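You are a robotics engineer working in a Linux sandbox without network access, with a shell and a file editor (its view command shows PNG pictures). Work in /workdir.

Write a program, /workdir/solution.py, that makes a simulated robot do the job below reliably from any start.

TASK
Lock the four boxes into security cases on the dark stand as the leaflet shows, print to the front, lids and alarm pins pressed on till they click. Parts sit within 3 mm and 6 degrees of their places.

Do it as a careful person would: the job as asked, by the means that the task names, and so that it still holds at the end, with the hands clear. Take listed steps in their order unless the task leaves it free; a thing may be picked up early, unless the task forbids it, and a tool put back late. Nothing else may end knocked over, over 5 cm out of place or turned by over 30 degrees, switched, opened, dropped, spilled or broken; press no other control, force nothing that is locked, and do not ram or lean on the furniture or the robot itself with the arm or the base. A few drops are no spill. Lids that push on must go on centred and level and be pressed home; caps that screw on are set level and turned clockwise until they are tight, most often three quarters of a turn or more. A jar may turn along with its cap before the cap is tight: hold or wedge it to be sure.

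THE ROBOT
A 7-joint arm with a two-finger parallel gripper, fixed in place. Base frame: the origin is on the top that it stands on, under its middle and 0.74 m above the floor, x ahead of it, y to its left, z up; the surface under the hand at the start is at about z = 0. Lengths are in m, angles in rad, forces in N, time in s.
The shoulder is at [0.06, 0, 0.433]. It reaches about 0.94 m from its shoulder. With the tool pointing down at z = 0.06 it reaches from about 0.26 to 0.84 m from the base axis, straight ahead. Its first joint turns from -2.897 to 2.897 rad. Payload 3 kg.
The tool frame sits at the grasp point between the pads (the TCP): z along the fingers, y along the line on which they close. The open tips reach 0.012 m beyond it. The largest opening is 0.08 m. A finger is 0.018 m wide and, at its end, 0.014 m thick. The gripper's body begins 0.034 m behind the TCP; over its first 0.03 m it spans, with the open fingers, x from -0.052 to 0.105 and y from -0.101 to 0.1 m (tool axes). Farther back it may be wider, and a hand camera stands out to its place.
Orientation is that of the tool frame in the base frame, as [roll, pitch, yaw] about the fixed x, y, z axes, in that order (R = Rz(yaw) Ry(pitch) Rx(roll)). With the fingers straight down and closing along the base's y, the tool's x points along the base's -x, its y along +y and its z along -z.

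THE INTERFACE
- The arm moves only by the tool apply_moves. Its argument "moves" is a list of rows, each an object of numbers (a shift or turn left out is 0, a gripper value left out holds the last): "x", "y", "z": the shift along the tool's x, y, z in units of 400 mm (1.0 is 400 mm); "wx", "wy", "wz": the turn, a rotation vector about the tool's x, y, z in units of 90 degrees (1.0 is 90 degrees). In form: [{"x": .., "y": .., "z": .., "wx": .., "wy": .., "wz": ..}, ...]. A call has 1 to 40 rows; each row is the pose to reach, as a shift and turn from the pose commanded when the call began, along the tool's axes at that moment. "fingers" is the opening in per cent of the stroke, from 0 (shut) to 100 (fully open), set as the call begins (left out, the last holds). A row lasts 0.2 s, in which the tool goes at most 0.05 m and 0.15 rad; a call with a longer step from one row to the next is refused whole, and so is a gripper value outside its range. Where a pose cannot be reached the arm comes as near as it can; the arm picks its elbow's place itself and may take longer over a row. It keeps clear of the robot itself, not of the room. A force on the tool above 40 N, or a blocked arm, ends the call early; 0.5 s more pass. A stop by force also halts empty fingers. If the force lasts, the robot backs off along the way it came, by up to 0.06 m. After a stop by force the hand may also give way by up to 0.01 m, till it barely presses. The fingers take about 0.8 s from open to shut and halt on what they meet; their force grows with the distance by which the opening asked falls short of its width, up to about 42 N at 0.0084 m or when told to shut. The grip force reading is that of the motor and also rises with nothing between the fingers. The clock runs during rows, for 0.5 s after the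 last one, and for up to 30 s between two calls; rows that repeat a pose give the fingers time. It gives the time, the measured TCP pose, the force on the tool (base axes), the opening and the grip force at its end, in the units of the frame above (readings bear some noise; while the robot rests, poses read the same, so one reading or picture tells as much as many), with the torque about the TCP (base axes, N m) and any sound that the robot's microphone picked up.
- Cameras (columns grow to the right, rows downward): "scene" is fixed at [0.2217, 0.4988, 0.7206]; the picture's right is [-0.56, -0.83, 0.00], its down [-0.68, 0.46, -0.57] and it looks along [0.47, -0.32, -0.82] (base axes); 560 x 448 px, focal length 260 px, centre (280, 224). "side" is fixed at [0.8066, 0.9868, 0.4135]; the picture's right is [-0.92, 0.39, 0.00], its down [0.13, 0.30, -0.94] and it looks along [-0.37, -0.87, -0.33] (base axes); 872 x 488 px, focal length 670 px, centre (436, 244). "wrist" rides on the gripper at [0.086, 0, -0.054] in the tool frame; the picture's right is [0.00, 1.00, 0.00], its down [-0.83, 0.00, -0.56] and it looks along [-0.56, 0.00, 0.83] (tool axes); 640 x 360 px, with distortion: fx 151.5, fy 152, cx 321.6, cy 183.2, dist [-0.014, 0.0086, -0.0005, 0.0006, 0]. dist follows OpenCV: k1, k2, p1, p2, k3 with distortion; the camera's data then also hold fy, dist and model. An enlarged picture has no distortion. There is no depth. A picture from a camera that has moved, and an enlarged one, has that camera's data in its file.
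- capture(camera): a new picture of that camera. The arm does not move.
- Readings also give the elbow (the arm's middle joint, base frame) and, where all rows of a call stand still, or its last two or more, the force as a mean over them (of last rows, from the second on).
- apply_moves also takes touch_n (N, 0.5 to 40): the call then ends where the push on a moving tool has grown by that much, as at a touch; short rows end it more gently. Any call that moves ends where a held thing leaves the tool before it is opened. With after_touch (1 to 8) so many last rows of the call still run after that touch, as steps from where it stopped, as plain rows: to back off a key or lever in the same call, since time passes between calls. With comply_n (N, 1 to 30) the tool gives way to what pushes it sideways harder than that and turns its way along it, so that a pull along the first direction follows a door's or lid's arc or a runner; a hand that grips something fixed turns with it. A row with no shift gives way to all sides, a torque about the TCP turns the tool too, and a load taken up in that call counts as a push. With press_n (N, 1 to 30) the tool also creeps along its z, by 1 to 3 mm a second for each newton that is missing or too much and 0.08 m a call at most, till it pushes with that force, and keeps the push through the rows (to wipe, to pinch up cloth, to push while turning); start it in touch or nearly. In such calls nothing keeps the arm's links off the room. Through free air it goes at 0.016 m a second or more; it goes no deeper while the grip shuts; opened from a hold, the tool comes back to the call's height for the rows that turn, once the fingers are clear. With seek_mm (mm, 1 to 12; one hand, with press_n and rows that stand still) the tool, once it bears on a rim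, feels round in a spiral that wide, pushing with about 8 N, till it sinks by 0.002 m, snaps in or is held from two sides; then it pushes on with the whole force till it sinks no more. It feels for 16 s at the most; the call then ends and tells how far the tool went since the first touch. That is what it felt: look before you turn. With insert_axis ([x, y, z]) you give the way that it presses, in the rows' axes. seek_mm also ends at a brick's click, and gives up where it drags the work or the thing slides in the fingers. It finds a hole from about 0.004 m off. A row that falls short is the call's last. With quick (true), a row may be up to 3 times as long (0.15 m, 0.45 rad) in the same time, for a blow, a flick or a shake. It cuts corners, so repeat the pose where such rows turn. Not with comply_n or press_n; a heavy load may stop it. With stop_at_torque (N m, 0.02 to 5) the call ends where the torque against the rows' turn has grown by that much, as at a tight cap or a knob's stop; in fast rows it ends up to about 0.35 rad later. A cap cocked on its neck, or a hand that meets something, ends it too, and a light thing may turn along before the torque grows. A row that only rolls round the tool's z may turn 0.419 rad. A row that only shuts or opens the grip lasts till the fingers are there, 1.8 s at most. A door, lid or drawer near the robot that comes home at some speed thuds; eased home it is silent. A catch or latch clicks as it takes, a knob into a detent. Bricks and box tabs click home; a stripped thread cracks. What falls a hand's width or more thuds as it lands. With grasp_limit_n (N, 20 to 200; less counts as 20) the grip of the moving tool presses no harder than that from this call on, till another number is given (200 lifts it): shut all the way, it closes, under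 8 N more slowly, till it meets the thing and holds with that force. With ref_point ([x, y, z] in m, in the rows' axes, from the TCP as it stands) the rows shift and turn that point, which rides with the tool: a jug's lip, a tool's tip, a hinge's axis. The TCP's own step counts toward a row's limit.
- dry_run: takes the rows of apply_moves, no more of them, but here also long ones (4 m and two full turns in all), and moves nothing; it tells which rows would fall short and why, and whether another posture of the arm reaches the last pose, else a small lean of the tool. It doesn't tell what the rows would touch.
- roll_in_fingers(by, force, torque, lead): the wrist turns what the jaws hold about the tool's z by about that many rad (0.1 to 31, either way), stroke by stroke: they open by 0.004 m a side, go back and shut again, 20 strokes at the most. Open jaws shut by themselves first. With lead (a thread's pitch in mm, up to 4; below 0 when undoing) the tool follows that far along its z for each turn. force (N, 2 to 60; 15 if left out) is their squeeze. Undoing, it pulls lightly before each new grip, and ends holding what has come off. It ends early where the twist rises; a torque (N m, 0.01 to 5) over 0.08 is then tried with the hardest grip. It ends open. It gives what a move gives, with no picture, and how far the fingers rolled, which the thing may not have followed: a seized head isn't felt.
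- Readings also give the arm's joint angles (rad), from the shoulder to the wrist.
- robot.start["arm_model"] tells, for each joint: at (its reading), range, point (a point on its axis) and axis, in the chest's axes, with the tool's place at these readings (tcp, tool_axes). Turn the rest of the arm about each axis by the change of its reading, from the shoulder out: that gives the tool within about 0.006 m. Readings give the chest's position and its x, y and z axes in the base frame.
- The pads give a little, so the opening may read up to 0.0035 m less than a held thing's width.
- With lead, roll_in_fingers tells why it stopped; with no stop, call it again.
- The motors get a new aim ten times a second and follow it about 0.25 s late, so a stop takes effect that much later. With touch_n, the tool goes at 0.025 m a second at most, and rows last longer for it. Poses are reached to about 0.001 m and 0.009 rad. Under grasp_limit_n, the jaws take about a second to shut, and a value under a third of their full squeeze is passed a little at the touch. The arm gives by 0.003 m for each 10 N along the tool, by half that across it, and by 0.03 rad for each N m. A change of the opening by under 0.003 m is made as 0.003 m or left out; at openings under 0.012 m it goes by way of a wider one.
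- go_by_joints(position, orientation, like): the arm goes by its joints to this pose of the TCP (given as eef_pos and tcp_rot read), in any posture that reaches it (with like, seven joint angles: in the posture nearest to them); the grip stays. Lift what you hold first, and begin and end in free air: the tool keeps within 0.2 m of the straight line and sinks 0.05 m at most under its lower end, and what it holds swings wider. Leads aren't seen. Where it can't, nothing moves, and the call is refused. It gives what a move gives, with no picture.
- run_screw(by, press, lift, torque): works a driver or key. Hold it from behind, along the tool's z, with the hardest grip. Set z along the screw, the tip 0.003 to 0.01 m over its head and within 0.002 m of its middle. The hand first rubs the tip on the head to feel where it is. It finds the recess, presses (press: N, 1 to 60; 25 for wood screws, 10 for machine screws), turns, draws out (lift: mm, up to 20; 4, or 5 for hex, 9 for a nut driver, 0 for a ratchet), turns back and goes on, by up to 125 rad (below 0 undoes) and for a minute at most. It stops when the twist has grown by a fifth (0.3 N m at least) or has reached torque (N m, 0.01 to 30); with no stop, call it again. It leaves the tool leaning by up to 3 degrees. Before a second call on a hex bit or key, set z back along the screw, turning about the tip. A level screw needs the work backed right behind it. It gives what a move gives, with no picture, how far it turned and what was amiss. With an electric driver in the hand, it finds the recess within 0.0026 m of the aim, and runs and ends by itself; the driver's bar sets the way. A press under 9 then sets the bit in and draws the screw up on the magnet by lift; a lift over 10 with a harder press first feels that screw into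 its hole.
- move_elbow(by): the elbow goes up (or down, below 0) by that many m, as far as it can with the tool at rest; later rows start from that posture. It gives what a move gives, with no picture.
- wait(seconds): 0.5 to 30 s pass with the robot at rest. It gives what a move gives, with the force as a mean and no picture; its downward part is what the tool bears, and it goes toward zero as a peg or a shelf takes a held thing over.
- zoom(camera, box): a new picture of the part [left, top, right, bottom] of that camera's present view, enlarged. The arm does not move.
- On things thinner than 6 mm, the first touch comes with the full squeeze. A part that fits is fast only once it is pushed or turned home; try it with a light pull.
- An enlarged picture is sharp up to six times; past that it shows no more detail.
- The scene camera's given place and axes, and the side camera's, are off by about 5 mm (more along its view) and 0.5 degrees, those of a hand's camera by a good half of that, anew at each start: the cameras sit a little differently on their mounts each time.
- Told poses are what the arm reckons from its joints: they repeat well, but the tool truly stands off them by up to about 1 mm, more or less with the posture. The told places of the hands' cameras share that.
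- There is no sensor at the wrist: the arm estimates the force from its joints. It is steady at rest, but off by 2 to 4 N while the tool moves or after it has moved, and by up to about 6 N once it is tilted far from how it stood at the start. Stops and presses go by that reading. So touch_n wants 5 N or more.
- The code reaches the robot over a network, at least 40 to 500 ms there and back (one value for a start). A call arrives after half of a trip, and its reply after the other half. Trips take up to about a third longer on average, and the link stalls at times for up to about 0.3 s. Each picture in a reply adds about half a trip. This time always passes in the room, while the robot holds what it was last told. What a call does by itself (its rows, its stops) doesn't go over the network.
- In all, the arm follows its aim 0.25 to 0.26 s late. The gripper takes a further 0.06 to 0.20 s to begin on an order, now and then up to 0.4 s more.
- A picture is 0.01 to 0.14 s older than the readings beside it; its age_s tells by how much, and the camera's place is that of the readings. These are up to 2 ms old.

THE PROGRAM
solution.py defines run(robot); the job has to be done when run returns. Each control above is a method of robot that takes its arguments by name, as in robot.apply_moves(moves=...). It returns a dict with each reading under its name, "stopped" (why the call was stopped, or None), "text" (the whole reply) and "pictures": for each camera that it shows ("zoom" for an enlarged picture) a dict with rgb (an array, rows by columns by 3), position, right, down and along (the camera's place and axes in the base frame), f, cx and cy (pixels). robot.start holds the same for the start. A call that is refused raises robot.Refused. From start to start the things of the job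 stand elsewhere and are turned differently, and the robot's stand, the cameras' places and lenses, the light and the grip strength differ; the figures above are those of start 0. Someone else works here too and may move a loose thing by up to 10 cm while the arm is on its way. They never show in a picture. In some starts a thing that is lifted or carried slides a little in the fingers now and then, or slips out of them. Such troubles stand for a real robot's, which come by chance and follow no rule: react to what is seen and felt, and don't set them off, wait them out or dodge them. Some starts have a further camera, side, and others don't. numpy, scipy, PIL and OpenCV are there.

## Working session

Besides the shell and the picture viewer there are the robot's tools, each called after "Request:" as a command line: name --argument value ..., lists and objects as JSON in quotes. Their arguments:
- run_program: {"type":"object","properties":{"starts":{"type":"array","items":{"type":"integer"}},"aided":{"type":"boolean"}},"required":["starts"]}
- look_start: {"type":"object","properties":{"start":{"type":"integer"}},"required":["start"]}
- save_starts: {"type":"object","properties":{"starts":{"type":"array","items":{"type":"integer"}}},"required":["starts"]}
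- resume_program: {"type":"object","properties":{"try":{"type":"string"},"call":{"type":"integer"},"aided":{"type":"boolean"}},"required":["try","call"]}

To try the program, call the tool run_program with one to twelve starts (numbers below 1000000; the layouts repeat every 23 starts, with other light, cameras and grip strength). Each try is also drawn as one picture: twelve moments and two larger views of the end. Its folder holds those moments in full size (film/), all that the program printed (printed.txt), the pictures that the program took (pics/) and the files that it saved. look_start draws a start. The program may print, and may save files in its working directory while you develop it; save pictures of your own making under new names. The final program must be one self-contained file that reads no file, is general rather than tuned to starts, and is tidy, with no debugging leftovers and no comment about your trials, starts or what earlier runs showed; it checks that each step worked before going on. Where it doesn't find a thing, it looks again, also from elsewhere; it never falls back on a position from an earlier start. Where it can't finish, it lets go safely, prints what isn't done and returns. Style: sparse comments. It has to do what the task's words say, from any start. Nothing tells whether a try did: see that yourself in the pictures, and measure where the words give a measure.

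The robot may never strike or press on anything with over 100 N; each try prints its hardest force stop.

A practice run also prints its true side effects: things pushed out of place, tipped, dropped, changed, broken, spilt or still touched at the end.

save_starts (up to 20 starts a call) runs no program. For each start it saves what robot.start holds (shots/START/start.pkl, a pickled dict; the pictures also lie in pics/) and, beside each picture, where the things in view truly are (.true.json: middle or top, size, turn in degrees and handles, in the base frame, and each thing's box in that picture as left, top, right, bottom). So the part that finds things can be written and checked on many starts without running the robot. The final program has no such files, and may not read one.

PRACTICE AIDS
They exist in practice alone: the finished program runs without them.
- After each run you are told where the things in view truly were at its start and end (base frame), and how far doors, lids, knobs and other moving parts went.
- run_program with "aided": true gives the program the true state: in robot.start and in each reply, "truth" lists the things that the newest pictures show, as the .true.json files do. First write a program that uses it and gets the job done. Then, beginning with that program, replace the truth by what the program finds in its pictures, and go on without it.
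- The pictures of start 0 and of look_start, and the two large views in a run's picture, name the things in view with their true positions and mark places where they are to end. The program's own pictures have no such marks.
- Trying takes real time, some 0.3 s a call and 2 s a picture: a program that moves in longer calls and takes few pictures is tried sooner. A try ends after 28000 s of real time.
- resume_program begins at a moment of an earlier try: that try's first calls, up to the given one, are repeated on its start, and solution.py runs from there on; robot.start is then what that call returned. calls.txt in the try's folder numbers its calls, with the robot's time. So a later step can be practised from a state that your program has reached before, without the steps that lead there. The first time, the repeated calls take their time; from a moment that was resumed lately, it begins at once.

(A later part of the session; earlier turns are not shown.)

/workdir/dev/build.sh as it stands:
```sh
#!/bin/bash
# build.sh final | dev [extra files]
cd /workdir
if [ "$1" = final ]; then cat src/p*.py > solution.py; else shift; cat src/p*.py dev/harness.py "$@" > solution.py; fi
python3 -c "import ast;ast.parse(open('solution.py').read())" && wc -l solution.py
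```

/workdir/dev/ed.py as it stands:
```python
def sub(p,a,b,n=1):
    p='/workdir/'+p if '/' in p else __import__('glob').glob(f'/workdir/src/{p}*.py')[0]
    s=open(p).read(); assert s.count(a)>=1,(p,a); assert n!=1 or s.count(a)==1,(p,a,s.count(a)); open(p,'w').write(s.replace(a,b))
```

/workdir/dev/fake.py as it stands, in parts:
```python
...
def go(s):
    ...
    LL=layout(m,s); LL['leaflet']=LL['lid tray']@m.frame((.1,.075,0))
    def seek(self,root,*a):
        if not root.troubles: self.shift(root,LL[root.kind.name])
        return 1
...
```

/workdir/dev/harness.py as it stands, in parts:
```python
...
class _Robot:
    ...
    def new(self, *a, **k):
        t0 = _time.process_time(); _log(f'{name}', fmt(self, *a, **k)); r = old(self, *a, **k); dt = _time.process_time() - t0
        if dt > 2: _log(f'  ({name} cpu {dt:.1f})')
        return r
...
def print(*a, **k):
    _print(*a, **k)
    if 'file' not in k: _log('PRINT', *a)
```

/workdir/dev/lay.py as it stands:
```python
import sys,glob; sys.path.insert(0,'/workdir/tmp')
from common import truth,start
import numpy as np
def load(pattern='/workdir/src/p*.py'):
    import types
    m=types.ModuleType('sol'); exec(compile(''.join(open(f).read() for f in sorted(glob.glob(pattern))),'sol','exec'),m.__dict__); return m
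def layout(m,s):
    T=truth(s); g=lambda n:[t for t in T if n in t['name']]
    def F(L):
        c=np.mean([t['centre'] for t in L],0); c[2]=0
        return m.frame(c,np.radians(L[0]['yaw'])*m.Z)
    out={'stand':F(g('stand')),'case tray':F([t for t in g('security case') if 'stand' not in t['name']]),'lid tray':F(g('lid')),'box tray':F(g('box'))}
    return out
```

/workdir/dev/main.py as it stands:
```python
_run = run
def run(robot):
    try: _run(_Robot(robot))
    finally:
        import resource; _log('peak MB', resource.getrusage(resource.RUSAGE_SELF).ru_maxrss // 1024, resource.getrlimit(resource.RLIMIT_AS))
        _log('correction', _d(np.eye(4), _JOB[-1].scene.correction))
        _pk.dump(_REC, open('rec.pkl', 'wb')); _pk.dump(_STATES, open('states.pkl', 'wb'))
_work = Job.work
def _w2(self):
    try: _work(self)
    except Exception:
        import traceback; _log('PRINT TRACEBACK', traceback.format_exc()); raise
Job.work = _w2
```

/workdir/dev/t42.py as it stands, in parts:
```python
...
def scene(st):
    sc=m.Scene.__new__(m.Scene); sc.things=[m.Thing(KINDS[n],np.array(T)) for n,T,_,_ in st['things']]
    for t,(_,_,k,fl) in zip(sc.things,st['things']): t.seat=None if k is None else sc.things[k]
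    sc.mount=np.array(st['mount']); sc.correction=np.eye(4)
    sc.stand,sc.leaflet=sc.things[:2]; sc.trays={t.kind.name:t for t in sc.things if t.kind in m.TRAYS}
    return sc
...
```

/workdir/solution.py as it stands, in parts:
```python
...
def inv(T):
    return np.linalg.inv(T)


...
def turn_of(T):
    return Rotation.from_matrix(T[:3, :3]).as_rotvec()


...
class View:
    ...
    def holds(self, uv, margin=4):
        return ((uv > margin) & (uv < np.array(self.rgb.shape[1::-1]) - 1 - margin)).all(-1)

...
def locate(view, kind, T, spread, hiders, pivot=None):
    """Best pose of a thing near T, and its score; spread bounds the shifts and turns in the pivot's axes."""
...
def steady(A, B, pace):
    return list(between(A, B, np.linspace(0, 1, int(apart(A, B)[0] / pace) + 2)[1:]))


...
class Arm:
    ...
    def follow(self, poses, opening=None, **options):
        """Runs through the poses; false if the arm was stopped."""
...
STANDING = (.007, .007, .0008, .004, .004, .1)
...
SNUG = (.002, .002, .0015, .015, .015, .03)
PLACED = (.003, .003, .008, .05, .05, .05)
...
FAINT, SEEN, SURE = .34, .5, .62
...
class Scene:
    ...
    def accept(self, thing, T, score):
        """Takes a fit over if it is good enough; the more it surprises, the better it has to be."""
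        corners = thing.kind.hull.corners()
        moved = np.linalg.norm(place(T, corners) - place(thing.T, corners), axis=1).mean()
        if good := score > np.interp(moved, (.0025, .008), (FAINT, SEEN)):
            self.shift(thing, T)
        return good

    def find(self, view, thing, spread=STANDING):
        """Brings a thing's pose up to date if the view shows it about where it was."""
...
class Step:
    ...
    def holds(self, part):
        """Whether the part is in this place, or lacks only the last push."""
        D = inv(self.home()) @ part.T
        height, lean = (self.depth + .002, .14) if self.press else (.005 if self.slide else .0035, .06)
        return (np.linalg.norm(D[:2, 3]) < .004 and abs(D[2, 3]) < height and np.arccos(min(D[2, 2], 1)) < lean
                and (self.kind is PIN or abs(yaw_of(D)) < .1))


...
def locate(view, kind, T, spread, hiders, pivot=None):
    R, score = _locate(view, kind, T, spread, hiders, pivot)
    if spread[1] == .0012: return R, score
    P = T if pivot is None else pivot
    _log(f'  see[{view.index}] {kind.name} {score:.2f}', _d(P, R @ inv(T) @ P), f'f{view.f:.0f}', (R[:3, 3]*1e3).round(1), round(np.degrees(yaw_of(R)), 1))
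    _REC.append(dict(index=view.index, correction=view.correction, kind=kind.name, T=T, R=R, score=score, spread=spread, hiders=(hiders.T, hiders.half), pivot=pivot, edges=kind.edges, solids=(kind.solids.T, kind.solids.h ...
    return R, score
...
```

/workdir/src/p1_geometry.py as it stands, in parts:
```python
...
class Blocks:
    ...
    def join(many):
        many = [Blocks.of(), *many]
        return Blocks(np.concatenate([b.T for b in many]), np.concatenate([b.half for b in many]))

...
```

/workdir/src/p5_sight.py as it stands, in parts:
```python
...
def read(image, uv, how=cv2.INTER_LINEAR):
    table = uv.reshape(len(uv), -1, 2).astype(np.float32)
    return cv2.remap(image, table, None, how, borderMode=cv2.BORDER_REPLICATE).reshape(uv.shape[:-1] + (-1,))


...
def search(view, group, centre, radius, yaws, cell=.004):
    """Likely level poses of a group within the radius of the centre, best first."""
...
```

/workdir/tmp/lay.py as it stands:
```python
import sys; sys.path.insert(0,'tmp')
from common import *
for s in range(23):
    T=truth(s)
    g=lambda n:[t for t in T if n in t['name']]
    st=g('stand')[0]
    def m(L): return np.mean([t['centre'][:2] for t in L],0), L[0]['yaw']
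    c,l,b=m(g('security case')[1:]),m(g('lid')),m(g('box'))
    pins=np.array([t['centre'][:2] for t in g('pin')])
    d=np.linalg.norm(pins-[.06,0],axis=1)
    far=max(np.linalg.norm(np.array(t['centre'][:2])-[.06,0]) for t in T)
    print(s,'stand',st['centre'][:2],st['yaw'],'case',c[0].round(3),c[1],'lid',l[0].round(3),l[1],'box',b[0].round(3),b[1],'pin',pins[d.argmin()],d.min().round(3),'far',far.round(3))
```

View /workdir/tmp/a.png

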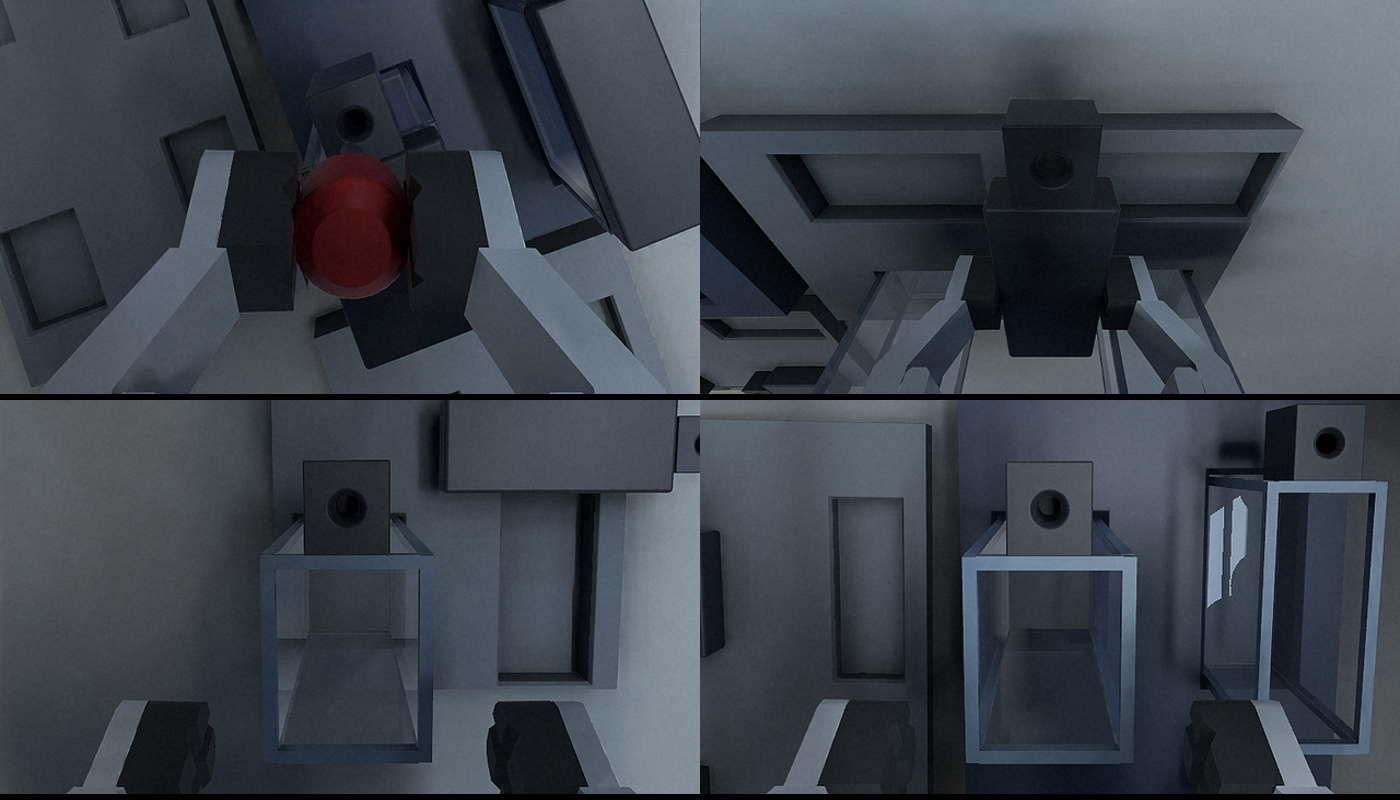

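```bash
cd /workdir; python3 - <<'E'
import glob,re,collections,os
import numpy as np
from PIL import Image
P=sorted(glob.glob('runs/042_start377/pics/*_zoom.png'),key=lambda p:int(os.path.basename(p).split('_')[0]))
im=Image.new('RGB',(1400,800))
for j,k in enumerate((57,58,63,65)): im.paste(Image.open(P[k-1]).convert('RGB').resize((700,394)),(700*(j%2),400*(j//2)))
im.save('tmp/a.png')
H=collections.defaultdict(collections.Counter); odd=[]
def nums(l):
    a=re.findall(r'\[([^\]]*)\]',l); return np.array(a[0].split(),float),np.array(a[1].split(),float)
for f in sorted(glob.glob('runs/0[34]*/log.txt')):
    if re.search('03[45]_',f): continue
    L=[l for l in open(f).read().split('\n') if 'EXTRA' not in l]; kind=None
    for i,l in enumerate(L):
        if l.startswith('pick '): kind=' '.join(l.split()[1:3]) if 'ASIDE' not in l and 'box' in l else None; tcp=l.split('tcp')[1][:18]
        if kind and l.startswith('  #') and l.rstrip().endswith(' 8') and L[i-1].startswith('  #'):
            (e0,F0),(e1,F1)=nums(L[i-1]),nums(l); went=L[i+1].rstrip().endswith(' 10')
            H[kind,went][int(F1[2]-F0[2])]+=1
            if F1[2]-F0[2]>=2: odd.append((f.split('/')[1],kind,tcp,went,F1[2]-F0[2],e1[2],(e1-e0)[3:5].round().tolist()))
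for k,v in H.items(): print(k,sorted(v.items()))
for o in odd: print(*o)
E
cat dev/mkresume.py dev/resume.py
```

```text
('tall box', True) [(-3, 1), (-2, 4), (-1, 6), (0, 32), (1, 22), (2, 6), (3, 4), (4, 1)]
('wide box', True) [(-2, 4), (-1, 16), (0, 32), (1, 20), (2, 3), (3, 2)]
('wide box', False) [(0, 3), (1, 3), (2, 1), (4, 3), (5, 2), (6, 1)]
032_start70 tall box  [-0.  0. 89.] x [ True 2.0 0.2 [0.0, 0.0]
032_start71 wide box  [ 0. -0. 57.] x [ True 2.0 0.2 [0.0, 0.0]
032_start76 tall box  [-6.  0. 91.] x [ True 4.0 0.3 [0.0, 0.0]
032_start83 tall box  [ 0.  6. 91.] x [ True 2.0 -0.2 [0.0, 0.0]
032_start96 tall box  [-12.   0.  91.]  True 3.0 0.2 [0.0, 0.0]
037_start234 wide box  [ 0.  0. 58.] x [ True 2.0 -0.5 [1.0, -0.0]
037_start237 tall box  [ 0.  0. 89.] x [ True 3.0 0.6 [0.0, 0.0]
037_start239 wide box  [-21.   0.  58.]  False 6.0 2.2 [-9.0, 10.0]
037_start239 wide box  [28.  0. 59.] x [ False 4.0 1.3 [-4.0, 0.0]
037_start243 wide box  [-14.  -0.  58.]  True 2.0 -0.2 [1.0, -1.0]
037_start244 tall box  [ 0.  0. 89.] x [ True 2.0 -0.1 [0.0, 0.0]
037_start247 wide box  [ 0.  0. 58.] x [ True 3.0 -0.3 [0.0, 0.0]
040_start232 tall box  [-0.  0. 89.] x [ True 2.0 0.1 [0.0, 0.0]
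040_start249 tall box  [ 0. -0. 90.] x [ True 2.0 -0.1 [0.0, 0.0]
040_start252 tall box  [ 6. -0. 92.] x [ True 3.0 0.2 [-0.0, -2.0]
042_start308 tall box  [ 0.  0. 91.] x [ True 2.0 0.2 [2.0, 1.0]
042_start308 wide box  [27. -0. 59.] x [ False 2.0 1.8 [-0.0, -2.0]
042_start331 tall box  [ 0.  0. 91.] x [ True 3.0 0.0 [0.0, 0.0]
042_start354 wide box  [27.  0. 58.] x [ False 4.0 2.6 [7.0, -8.0]
042_start354 wide box  [27.  0. 58.] x [ False 5.0 2.8 [7.0, -8.0]
042_start377 wide box  [-28.   0.  58.]  True 3.0 0.5 [-6.0, -1.0]
042_start377 wide box  [28.  0. 59.] x [ False 4.0 1.5 [8.0, -7.0]
042_start377 wide box  [28.  0. 59.] x [ False 5.0 2.2 [8.0, -7.0]
"""mkresume.py RUN call -> dev/resume.py : goes on from the state saved at that call"""
import pickle,sys,json,glob,numpy as np
st=pickle.load(open(f'/workdir/runs/{sys.argv[1]}/states.pkl','rb'))[int(sys.argv[2])]
p=json.load(open(sorted(glob.glob(f'/workdir/runs/{sys.argv[1]}/pics/*wrist.json'))[0]))
lens={k:p[k] for k in ('position','right','down','along','f','cx','cy')}
open('/workdir/dev/resume.py','w').write(f'''
def _survey(self):
    _restore(_JOB[-1], {st!r}); self.fence([self.stand, *self.trays.values()]); _JOB[-1].doubt = True
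Scene.survey = _survey
_rinit = _Robot.__init__
def _ri(s, r):
    _rinit(s, r); s.start = dict(r.start, pictures=dict(wrist=dict({lens!r}, rgb=np.zeros((360, 640, 3), np.uint8))))
_Robot.__init__ = _ri
''')

def _survey(self):
    _restore(_JOB[-1], {'things': [('stand', [[-0.719288390140472, 0.6947102833311127, -0.0013542684866360876, 0.457480819059732], [-0.6947097693385159, -0.7192896038823302, -0.0008956184602637683, 0.14250367649237805], [-0.0015963065975892112, 0.00029661558751016104, 0.9999986819113518, -0.002040801455114276], [0.0, 0.0, 0.0, 1.0]], None, {'fitted': False, 'lost': False, 'stray': False, 'troubles': 0}), ('leaflet', [[-0.7152563382100986, 0.6988621971821629, 0.0, 0.5756620875907283], [-0.698862197182163, -0.7152563382100988, 0.0, -0.09240229113994845], [0.0, 0.0, 0.9999999999999999, 0.0], [0.0, 0.0, 0.0, 1.0]], None, {'fitted': False, 'lost': False, 'stray': False, 'troubles': 0}), ('box tray', [[-0.7048392776598175, 0.7093670366375834, 0.0, 0.3032965652358735], [-0.7093670366375833, -0.7048392776598174, 0.0, -0.09842002280974813], [0.0, 0.0, 0.9999999999999999, 0.0], [0.0, 0.0, 0.0, 1.0]], None, {'fitted': False, 'lost': False, 'stray': False, 'troubles': 0}), ('wide box', [[-0.7192289998696859, 0.694771196629953, -0.0016217520882900601, 0.4799960554402108], [-0.6947706140700379, -0.7192307089300292, -0.000990533568684766, 0.22050011593959679], [-0.0018546080969868664, 0.00041432522630815397, 0.9999981943800773, 0.009664977660763237], [0.0, 0.0, 0.0, 1.0]], 12, {'fitted': True, 'lost': False, 'troubles': 0}), ('wide box', [[-0.7219895193359028, 0.6919023438222001, -0.0015101597459177823, 0.38978653356503684], [-0.6919014235323805, -0.7219910665735452, -0.0011488698190733051, 0.13300268301250068], [-0.0018852275662150188, 0.00021540970950954672, 0.9999981997562207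, 0.009775720589785649], [0.0, 0.0, 0.0, 1.0]], 13, {'fitted': True, 'lost': False, 'troubles': 0}), ('tall box', [[-0.7209125885225568, 0.6930243758392232, -0.0015014001341728661, 0.4455401032897189], [-0.6930235020529993, -0.720914115268931, -0.0011242811974223282, 0.07560044739860976], [-0.0018615348245032682, 0.00022999711070635043, 0.9999982408931665, 0.009770422955718719], [0.0, 0.0, 0.0, 1.0]], 15, {'fitted': True, 'lost': False, 'troubles': 0}), ('tall box', [[-0.7219263793676709, 0.6919692721365829, -0.0009105997221515152, 0.5357862678363758], [-0.6919682224206931, -0.7219269068205681, -0.0012330322106780635, 0.1624138506966661], [-0.001510606842108374, -0.00026005240842456943, 0.9999988252191674, 0.00970830911237762], [0.0, 0.0, 0.0, 1.0]], 14, {'fitted': True, 'lost': False, 'troubles': 0}), ('pin', [[-0.7048392737999707, 0.7093670404388945, 6.934945357529561e-06, 0.2826443584305035], [-0.7093670404017494, -0.7048392738340591, 7.262161460179466e-06, 0.028980161763712882], [1.0039559832076926e-05, 1.9923494619243603e-07, 0.9999999999495839, 0.036972663802168855], [0.0, 0.0, 0.0, 1.0]], 2, {'fitted': False, 'lost': False, 'stray': False, 'troubles': 0}), ('pin', [[-0.7048392722456127, 0.7093670419914715, 6.045233395224606e-06, 0.24751781618909505], [-0.7093670417331432, -0.7048392721789278, 2.2294567844543888e-05, -0.006327360814973624], [2.0075949550804136e-05, 1.1425797644421874e-05, 0.9999999997332036, 0.03697484585222673], [0.0, 0.0, 0.0, 1.0]], 2, {'fitted': False, 'lost': False, 'stray': False, 'troubles': 0}), ('pin', [[-0.704839274536823, 0.7093670396540828, 1.1081854055291804e-05, 0.2124442860844342], [-0.709367039560719, -0.7048392746238952, 1.1511834383227458e-05, -0.041563920105014265], [1.5977041851237895e-05, 2.528909912158048e-07, 0.999999999872335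, 0.03696413271232954], [0.0, 0.0, 0.0, 1.0]], 2, {'fitted': False, 'lost': False, 'stray': False, 'troubles': 0}), ('pin', [[-0.7048392770070796, 0.7093670372780423, -3.3925875546128642e-06, 0.1773769167557701], [-0.7093670372855265, -0.7048392769920278, 4.7021243242829615e-06, -0.07677194185105567], [9.443030417041397e-07, 5.720831691472481e-06, 0.9999999999831902, 0.03695602500248135], [0.0, 0.0, 0.0, 1.0]], 2, {'fitted': False, 'lost': False, 'stray': False, 'troubles': 0}), ('case tray', [[-0.7057924151309518, 0.7084186394499055, 0.0003130871503503574, 0.6759220026611996], [-0.7084182991803654, -0.7057924134351025, 0.0007632325019360993, 0.3236303308890535], [0.0007616626660668163, 0.0003168870443014909, 0.9999996597262343, -0.0024982891805836816], [0.0, 0.0, 0.0, 1.0]], None, {'fitted': False, 'lost': False, 'stray': False, 'troubles': 0}), ('wide case', [[-0.7192289998696859, 0.694771196629953, -0.0016217520882900601, 0.4800025424485639], [-0.6947706140700379, -0.7192307089300292, -0.000990533568684766, 0.22050407807387154], [-0.0018546080969868664, 0.00041432522630815397, 0.9999981943800773, 0.005664984883242927], [0.0, 0.0, 0.0, 1.0]], 0, {'fitted': True, 'lost': False, 'troubles': 0}), ('wide case', [[-0.7219895193359028, 0.6919023438222001, -0.0015101597459177823, 0.3897925742040205], [-0.6919014235323805, -0.7219910665735452, -0.0011488698190733051, 0.133007278491777], [-0.0018852275662150188, 0.00021540970950954672, 0.9999981997562207, 0.0057757277907607655], [0.0, 0.0, 0.0, 1.0]], 0, {'fitted': True, 'lost': False, 'troubles': 0}), ('tall case', [[-0.7219263793676709, 0.6919692721365829, -0.0009105997221515152, 0.5357899102352643], [-0.6919682224206931, -0.7219269068205681, -0.0012330322106780635, 0.16241878282550884], [-0.001510606842108374, -0.00026005240842456943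, 0.9999988252191674, 0.0057083138115009485], [0.0, 0.0, 0.0, 1.0]], 0, {'fitted': True, 'lost': False, 'troubles': 0}), ('tall case', [[-0.7209125885225568, 0.6930243758392232, -0.0015014001341728661, 0.44554610889025575], [-0.6930235020529993, -0.720914115268931, -0.0011242811974223282, 0.07560494452339944], [-0.0018615348245032682, 0.00022999711070635043, 0.9999982408931665, 0.005770429992146052], [0.0, 0.0, 0.0, 1.0]], 0, {'fitted': True, 'lost': False, 'troubles': 0}), ('lid tray', [[-0.7061706039397802, 0.7080417206149123, 0.0, 0.5780684347756622], [-0.7080417206149124, -0.7061706039397803, 0.0, 0.04222470111170728], [0.0, 0.0, 0.9999999999999999, 0.0], [0.0, 0.0, 0.0, 1.0]], None, {'fitted': False, 'lost': False, 'stray': False, 'troubles': 0}), ('wide lid', [[-0.7192289998696859, 0.694771196629953, -0.0016217520882900601, 0.4798890198023836], [-0.6947706140700379, -0.7192307089300292, -0.000990533568684766, 0.2204347407240636], [-0.0018546080969868664, 0.00041432522630815397, 0.9999981943800773, 0.07566485848984836], [0.0, 0.0, 0.0, 1.0]], 12, {'fitted': True, 'lost': False, 'troubles': 0}), ('wide lid', [[-0.7219895193359028, 0.6919023438222001, -0.0015101597459177823, 0.3896868630218063], [-0.6919014235323805, -0.7219910665735452, -0.0011488698190733051, 0.13292685760444187], [-0.0018852275662150188, 0.00021540970950954672, 0.9999981997562207, 0.07577560177369623], [0.0, 0.0, 0.0, 1.0]], 13, {'fitted': True, 'lost': False, 'troubles': 1}), ('tall lid', [[-0.7058288171583814, 0.708382316185155, 0.0004183120312436981, 0.6582582606203048], [-0.7083821917796663, -0.7058289411154485, 0.0004198252980569056, 0.06608632655540346], [0.0005926535550992657, 4.55492954833725e-16, 0.9999998243808664, 0.08229348326956178], [0.0, 0.0, 0.0, 1.0]], None, {'fitted': False, 'lost':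 True, 'stray': False, 'troubles': 1}), ('tall lid', [[-0.7046238615130469, 0.7095810050588854, 0.00010510025585712992, 0.5711798011047625], [-0.7095810052452579, -0.704623867913934, 4.196588420273453e-05, -0.02170800376205656], [0.00010383434309155616, -4.500698182389592e-05, 0.9999999935964002, 0.011990656047492172], [0.0, 0.0, 0.0, 1.0]], 16, {'fitted': False, 'lost': False, 'stray': False, 'troubles': 0})], 'correction': [[0.9999936126084215, -0.0004987780634915726, 0.0035392036960187495, -0.0004357785256366067], [0.0004700081728808223, 0.9999668803969084, 0.008125097020510565, -0.0045441018405836], [-0.003543139099154648, -0.00812338166767166, 0.999960727646644, 0.0008706964636509058], [0.0, 0.0, 0.0, 1.0]], 'mount': [[0.000417433209997334, -0.826922565244404, -0.5623156558723311, 0.08625310469143832], [0.9999993781439646, -0.00023633268474771154, 0.0010898892355854833, -0.00041948998954248473], [-0.0010341475711506552, -0.5623157611489086, 0.8269219523645049, -0.05331403154176628], [0.0, 0.0, 0.0, 1.0]]}); self.fence([self.stand, *self.trays.values()]); _JOB[-1].doubt = True
Scene.survey = _survey
_rinit = _Robot.__init__
def _ri(s, r):
    _rinit(s, r); s.start = dict(r.start, pictures=dict(wrist=dict({'position': [0.4217, -0.0816, 0.3971], 'right': [0.0002, 1.0, 0.0017], 'down': [0.8275, -0.001, 0.5615], 'along': [0.5615, 0.0012, -0.8275], 'f': 151.5, 'cx': 321.6, 'cy': 183.2}, rgb=np.zeros((360, 640, 3), np.uint8))))
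_Robot.__init__ = _ri
```

View /workdir/tmp/a.png

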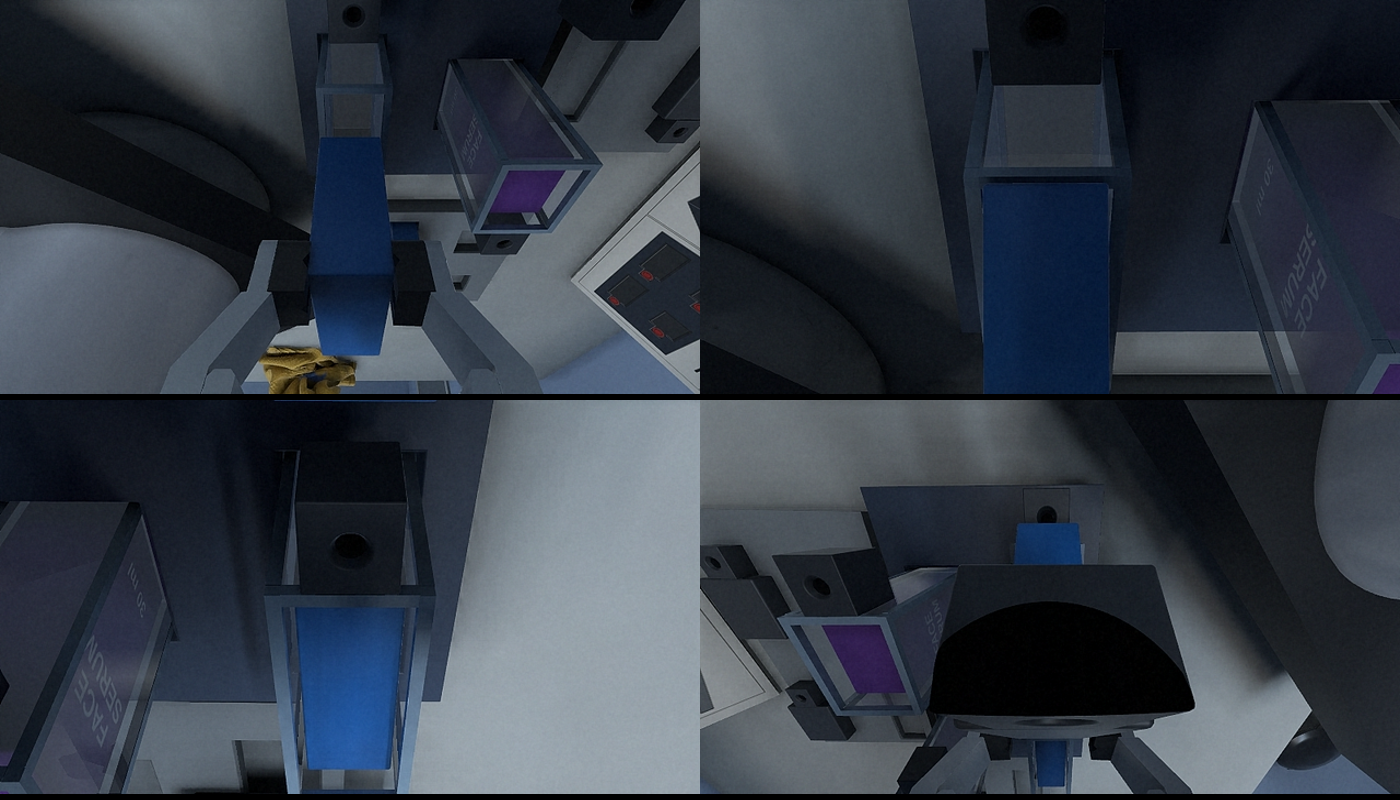

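```bash
cd /workdir; python3 - <<'E'
import glob,re,collections,os
import numpy as np
rows=[]
def nums(l):
    a=re.findall(r'\[([^\]]*)\]',l); return np.array(a[0].split(),float),np.array(a[1].split(),float)
for f in sorted(glob.glob('runs/0[234]*/log.txt')):
    if re.search('03[45]_',f): continue
    L=[l for l in open(f).read().split('\n') if 'EXTRA' not in l]; kind=None
    for i,l in enumerate(L):
        if l.startswith('pick '): kind=' '.join(l.split()[1:3]) if 'ASIDE' not in l and 'box' in l else None; tcp=l.split('tcp')[1][:17] if 'tcp' in l else ''
        if kind and l.startswith('  #') and l.rstrip().endswith(' 8') and L[i-1].startswith('  #') and 'swing' not in L[i-1] and 'FAIL' not in l:
            (e0,F0),(e1,F1)=nums(L[i-1]),nums(l); nx=L[i+1]; went=nx.rstrip().endswith(' 10')
            short=nums(nx)[0][2] if went else -1
            rows.append((F1[2]-F0[2],np.hypot(*(e1-e0)[3:5]),f.split('/')[1],kind,tcp,short))
print(len(rows))
for r in sorted(rows,key=lambda r:-(r[0]+.3*r[1]))[:34]: print(f'{r[0]+.3*r[1]:.1f} dF {r[0]:.0f} tilt {r[1]:.1f}',*r[2:])
print('second stage short:',[(r[2],r[5],r[0],round(r[1],1)) for r in rows if r[5]>2])
E
```

```text
204
11.8 dF 7 tilt 16.0 029_start101 wide box  [-21.  -0.  58.] -1
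10.2 dF 6 tilt 14.0 037_start239 wide box  [-21.   0.  58.] -1
9.3 dF 6 tilt 11.2 027_start55 wide box  [27.  0. 58.] x  -1
8.7 dF 6 tilt 9.0 027_start55 wide box  [27.  0. 58.] x  -1
8.3 dF 5 tilt 11.1 042_start377 wide box  [28.  0. 59.] x  -1
8.0 dF 5 tilt 10.0 042_start354 wide box  [27.  0. 58.] x  -1
7.4 dF 5 tilt 8.0 029_start78 wide box  [27. -0. 59.] x  -1
7.3 dF 4 tilt 11.0 042_start377 wide box  [28.  0. 59.] x  -1
7.3 dF 4 tilt 11.0 042_start354 wide box  [27.  0. 58.] x  -1
7.1 dF 4 tilt 10.3 029_start101 wide box  [28.  0. 59.] x  2.8
6.8 dF 4 tilt 9.3 029_start78 wide box  [27. -0. 59.] x  -1
5.2 dF 4 tilt 4.0 037_start239 wide box  [28.  0. 59.] x  -1
4.7 dF 3 tilt 5.8 042_start377 wide box  [-28.   0.  58.] 7.6
4.0 dF 4 tilt 0.0 032_start76 tall box  [-6.  0. 91.] x  -0.2
3.6 dF 3 tilt 2.0 040_start252 tall box  [ 6. -0. 92.] x  0.0
3.0 dF 3 tilt 0.0 029_start82 tall box  [-0.  7. 91.] x  -0.0
3.0 dF 3 tilt 0.0 032_start96 tall box  [-12.   0.  91.] -0.2
3.0 dF 3 tilt 0.0 037_start237 tall box  [ 0.  0. 89.] x  0.0
3.0 dF 3 tilt 0.0 037_start247 wide box  [ 0.  0. 58.] x  0.3
3.0 dF 3 tilt 0.0 042_start331 tall box  [ 0.  0. 91.] x  0.0
2.6 dF 2 tilt 1.9 042_start308 tall box  [ 0.  0. 91.] x  -0.6
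2.4 dF 0 tilt 8.1 037_start230 tall box  [ 0.  0. 90.] x  0.3
2.4 dF 2 tilt 1.2 037_start234 wide box  [ 0.  0. 58.] x  -0.3
2.3 dF 2 tilt 1.0 037_start243 wide box  [-14.  -0.  58.] 0.4
2.2 dF 1 tilt 4.0 037_start239 wide box  [-21.   0.  58.] 28.6
2.1 dF 0 tilt 7.0 042_start354 wide box  [-21.   0.  58.] -0.5
2.0 dF 2 tilt 0.0 029_start73 tall box  [-0.  0. 89.] x  0.6
2.0 dF 2 tilt 0.0 029_start87 tall box  [-0.  7. 91.] x  -0.2
2.0 dF 2 tilt 0.0 032_start70 tall box  [-0.  0. 89.] x  0.4
2.0 dF 2 tilt 0.0 032_start71 wide box  [ 0. -0. 57.] x  2.2
2.0 dF 2 tilt 0.0 032_start83 tall box  [ 0.  6. 91.] x  0.1
2.0 dF 2 tilt 0.0 037_start244 tall box  [ 0.  0. 89.] x  -0.1
2.0 dF 2 tilt 0.0 040_start232 tall box  [-0.  0. 89.] x  0.7
2.0 dF 2 tilt 0.0 040_start249 tall box  [ 0. -0. 90.] x  0.1
second stage short: [('029_start101', np.float64(2.8), np.float64(4.0), np.float64(10.3)), ('032_start71', np.float64(2.2), np.float64(-1.0), np.float64(0.0)), ('032_start71', np.float64(2.2), np.float64(2.0), np.float64(0.0)), ('037_start239', np.float64(28.6), np.float64(1.0), np.float64(4.0)), ('037_start239', np.float64(27.3), np.float64(0.0), np.float64(0.0)), ('042_start377', np.float64(7.6), np.float64(3.0), np.float64(5.8))]
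```

```bash
cd /workdir/dev; python3 - <<'E'
from ed import sub
sub('p9', """        load = arm.force[2]
        free = arm.follow(steady(arm.aim, above, .005) + steady(above, inside, .002), touch_n=8)
        free = free and not (step.slide and arm.force[2] > load + 3.5)
""", """        load, start = arm.force[2], arm.T
        free = arm.follow(steady(arm.aim, above, .005) + steady(above, inside, .002), touch_n=8)
        # A box held by one end pivots under a slight force if its other end catches, but it also tilts the hand.
        tilt = np.linalg.norm(turn_of(arm.T @ inv(start))[:2]) * (abs(inv(self.held)[0, 3]) > .015)
        free = free and not (step.slide and arm.force[2] + 300 * tilt > load + 3.5)
""")
sub('p9', """        spreads = (SNUG, PLACED) if step.final else (STANDING,)
        if not any(scene.find(view, part, spread) and (step.holds(part) or not step.final) for spread in spreads):
""", """        spreads, least = (SNUG, PLACED) if step.final else (STANDING,), FAIR if step.slide else FAINT
        if not any(scene.find(view, part, s, least) and (step.holds(part) or not step.final) for s in spreads):
""")
sub('p8', "FAINT, SEEN, SURE = .34, .5, .62", "FAINT, FAIR, SEEN, SURE = .34, .45, .5, .62")
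sub('p8', "    def accept(self, thing, T, score):", "    def accept(self, thing, T, score, least=FAINT):")
sub('p8', "(.0025, .008), (FAINT, SEEN))", "(.0025, .008), (least, SEEN))")
sub('p8', "    def find(self, view, thing, spread=STANDING):", "    def find(self, view, thing, spread=STANDING, least=FAINT):")
sub('p8', "        return self.accept(thing, *locate(view, thing.kind, thing.T, spread, hiders, pivot))", "        return self.accept(thing, *locate(view, thing.kind, thing.T, spread, hiders, pivot), least)")
sub('p8', "        if score < .45:\n            return False", "        if score < FAIR:\n            return False")
E
cd ..; cat dev/fakes.sh; dev/build.sh dev; mkdir -p /tmp/fk; (timeout 200 python3 dev/fake.py 1 2>&1 | tail -5); dev/build.sh final; awk 'length>120' solution.py | wc -l; diff bak/solution_final_0600.py solution.py
```

```text
#!/bin/bash
export OMP_NUM_THREADS=1 OPENBLAS_NUM_THREADS=1
cd /workdir; echo "$@" | tr ' ' '\n' | xargs -P2 -n1 timeout 560 python3 dev/fake.py 2>&1 | grep -v '^done\|^TROUBLE'
2075 solution.py
Stopped: 'R' object has no attribute 'n'
Stopped: 'R' object has no attribute 'n'
Not in place: 2 x wide case, 2 x tall case, 2 x tall box, 2 x wide box, 2 x wide lid, 2 x tall lid, 4 x pin.
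1  robot s 3 cpu 1 swings 0 
1968 solution.py
0
1124c1124
< FAINT, SEEN, SURE = .34, .5, .62
---
> FAINT, FAIR, SEEN, SURE = .34, .45, .5, .62
1239c1239
<     def accept(self, thing, T, score):
---
>     def accept(self, thing, T, score, least=FAINT):
1243c1243
<         if good := score > np.interp(moved, (.0025, .008), (FAINT, SEEN)):
---
>         if good := score > np.interp(moved, (.0025, .008), (least, SEEN)):
1247c1247
<     def find(self, view, thing, spread=STANDING):
---
>     def find(self, view, thing, spread=STANDING, least=FAINT):
1255c1255
<         return self.accept(thing, *locate(view, thing.kind, thing.T, spread, hiders, pivot))
---
>         return self.accept(thing, *locate(view, thing.kind, thing.T, spread, hiders, pivot), least)
1438c1438
<         if score < .45:
---
>         if score < FAIR:
1654a1655,1656
>         # Taking a part out of its tray to where it is hardly better off is soon given up.
>         part.troubles += 3 * (cost > 6.5 and not part.stray)
1697c1699
<         if lack(stand.T) < .012 or stand.troubles > 2 or len(scene.family(stand)) > 1:
---
>         if lack(stand.T) < .012 or stand.troubles > 4 or len(scene.family(stand)) > 1:
1769d1770
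<         stand.troubles += 1
1773a1775
>         stand.troubles += 1
1804c1806
<         load = arm.force[2]
---
>         load, start = arm.force[2], arm.T
1806c1808,1810
<         free = free and not (step.slide and arm.force[2] > load + 3.5)
---
>         # A box held by one end pivots under a slight force if its other end catches, but it also tilts the hand.
>         tilt = np.linalg.norm(turn_of(arm.T @ inv(start))[:2]) * (abs(inv(self.held)[0, 3]) > .015)
>         free = free and not (step.slide and arm.force[2] + 300 * tilt > load + 3.5)
1839,1840c1843,1844
<         spreads = (SNUG, PLACED) if step.final else (STANDING,)
<         if not any(scene.find(view, part, spread) and (step.holds(part) or not step.final) for spread in spreads):
---
>         spreads, least = (SNUG, PLACED) if step.final else (STANDING,), FAIR if step.slide else FAINT
>         if not any(scene.find(view, part, s, least) and (step.holds(part) or not step.final) for s in spreads):
```

```bash
cd /workdir; dev/build.sh dev dev/main.py; (timeout 240 python3 dev/fake.py 1 2>&1 | tail -8 | cut -c1-250); dev/build.sh final; cp solution.py bak/solution_final_0800.py; cp -r src bak/src_0800; md5sum solution.py; tail -12 solution.py
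```

```text
2088 solution.py
Stopped: go.<locals>.seek() got an unexpected keyword argument 'least'
Not in place: 2 x wide case, 2 x tall case, 2 x tall box, 2 x wide box, 2 x wide lid, 2 x tall lid, 4 x pin.
1  robot s 3 cpu 1 swings 0 
1968 solution.py
97a95366786bcc31f22eaeae4304ba9e  solution.py
        counts = {kind.name: (4 if kind is PIN else 2) - fitted.count(kind) for kind in ORDER}
        return ', '.join(f'{count} x {name}' for name, count in counts.items() if count)


def run(robot):
    job = Job(robot)
    for stage in (job.work, job.stand_clear):
        try:
            stage()
        except Exception as error:
            print(f'Stopped: {error}')
    print(f'Not in place: {job.undone()}.' if job.undone() else 'All four boxes are locked in their cases.')
```

```bash
cd /workdir; sed -i 's/def seek(self,root,\*a):/def seek(self,root,*a,**k):/' dev/fake.py; dev/build.sh dev dev/main.py; (timeout 240 python3 dev/fake.py 1 2>&1 | tail -8 | cut -c1-250); dev/build.sh final; md5sum solution.py
```

```text
2088 solution.py
1  robot s 445 cpu 130 swings 38 0.93 1.10 0.06A 0.16A 0.02 0.01 0.37 0.09 0.60 1.54 0.03 0.02 0.65 0.65 0.61 0.76 0.77 0.67
1968 solution.py
97a95366786bcc31f22eaeae4304ba9e  solution.py
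```

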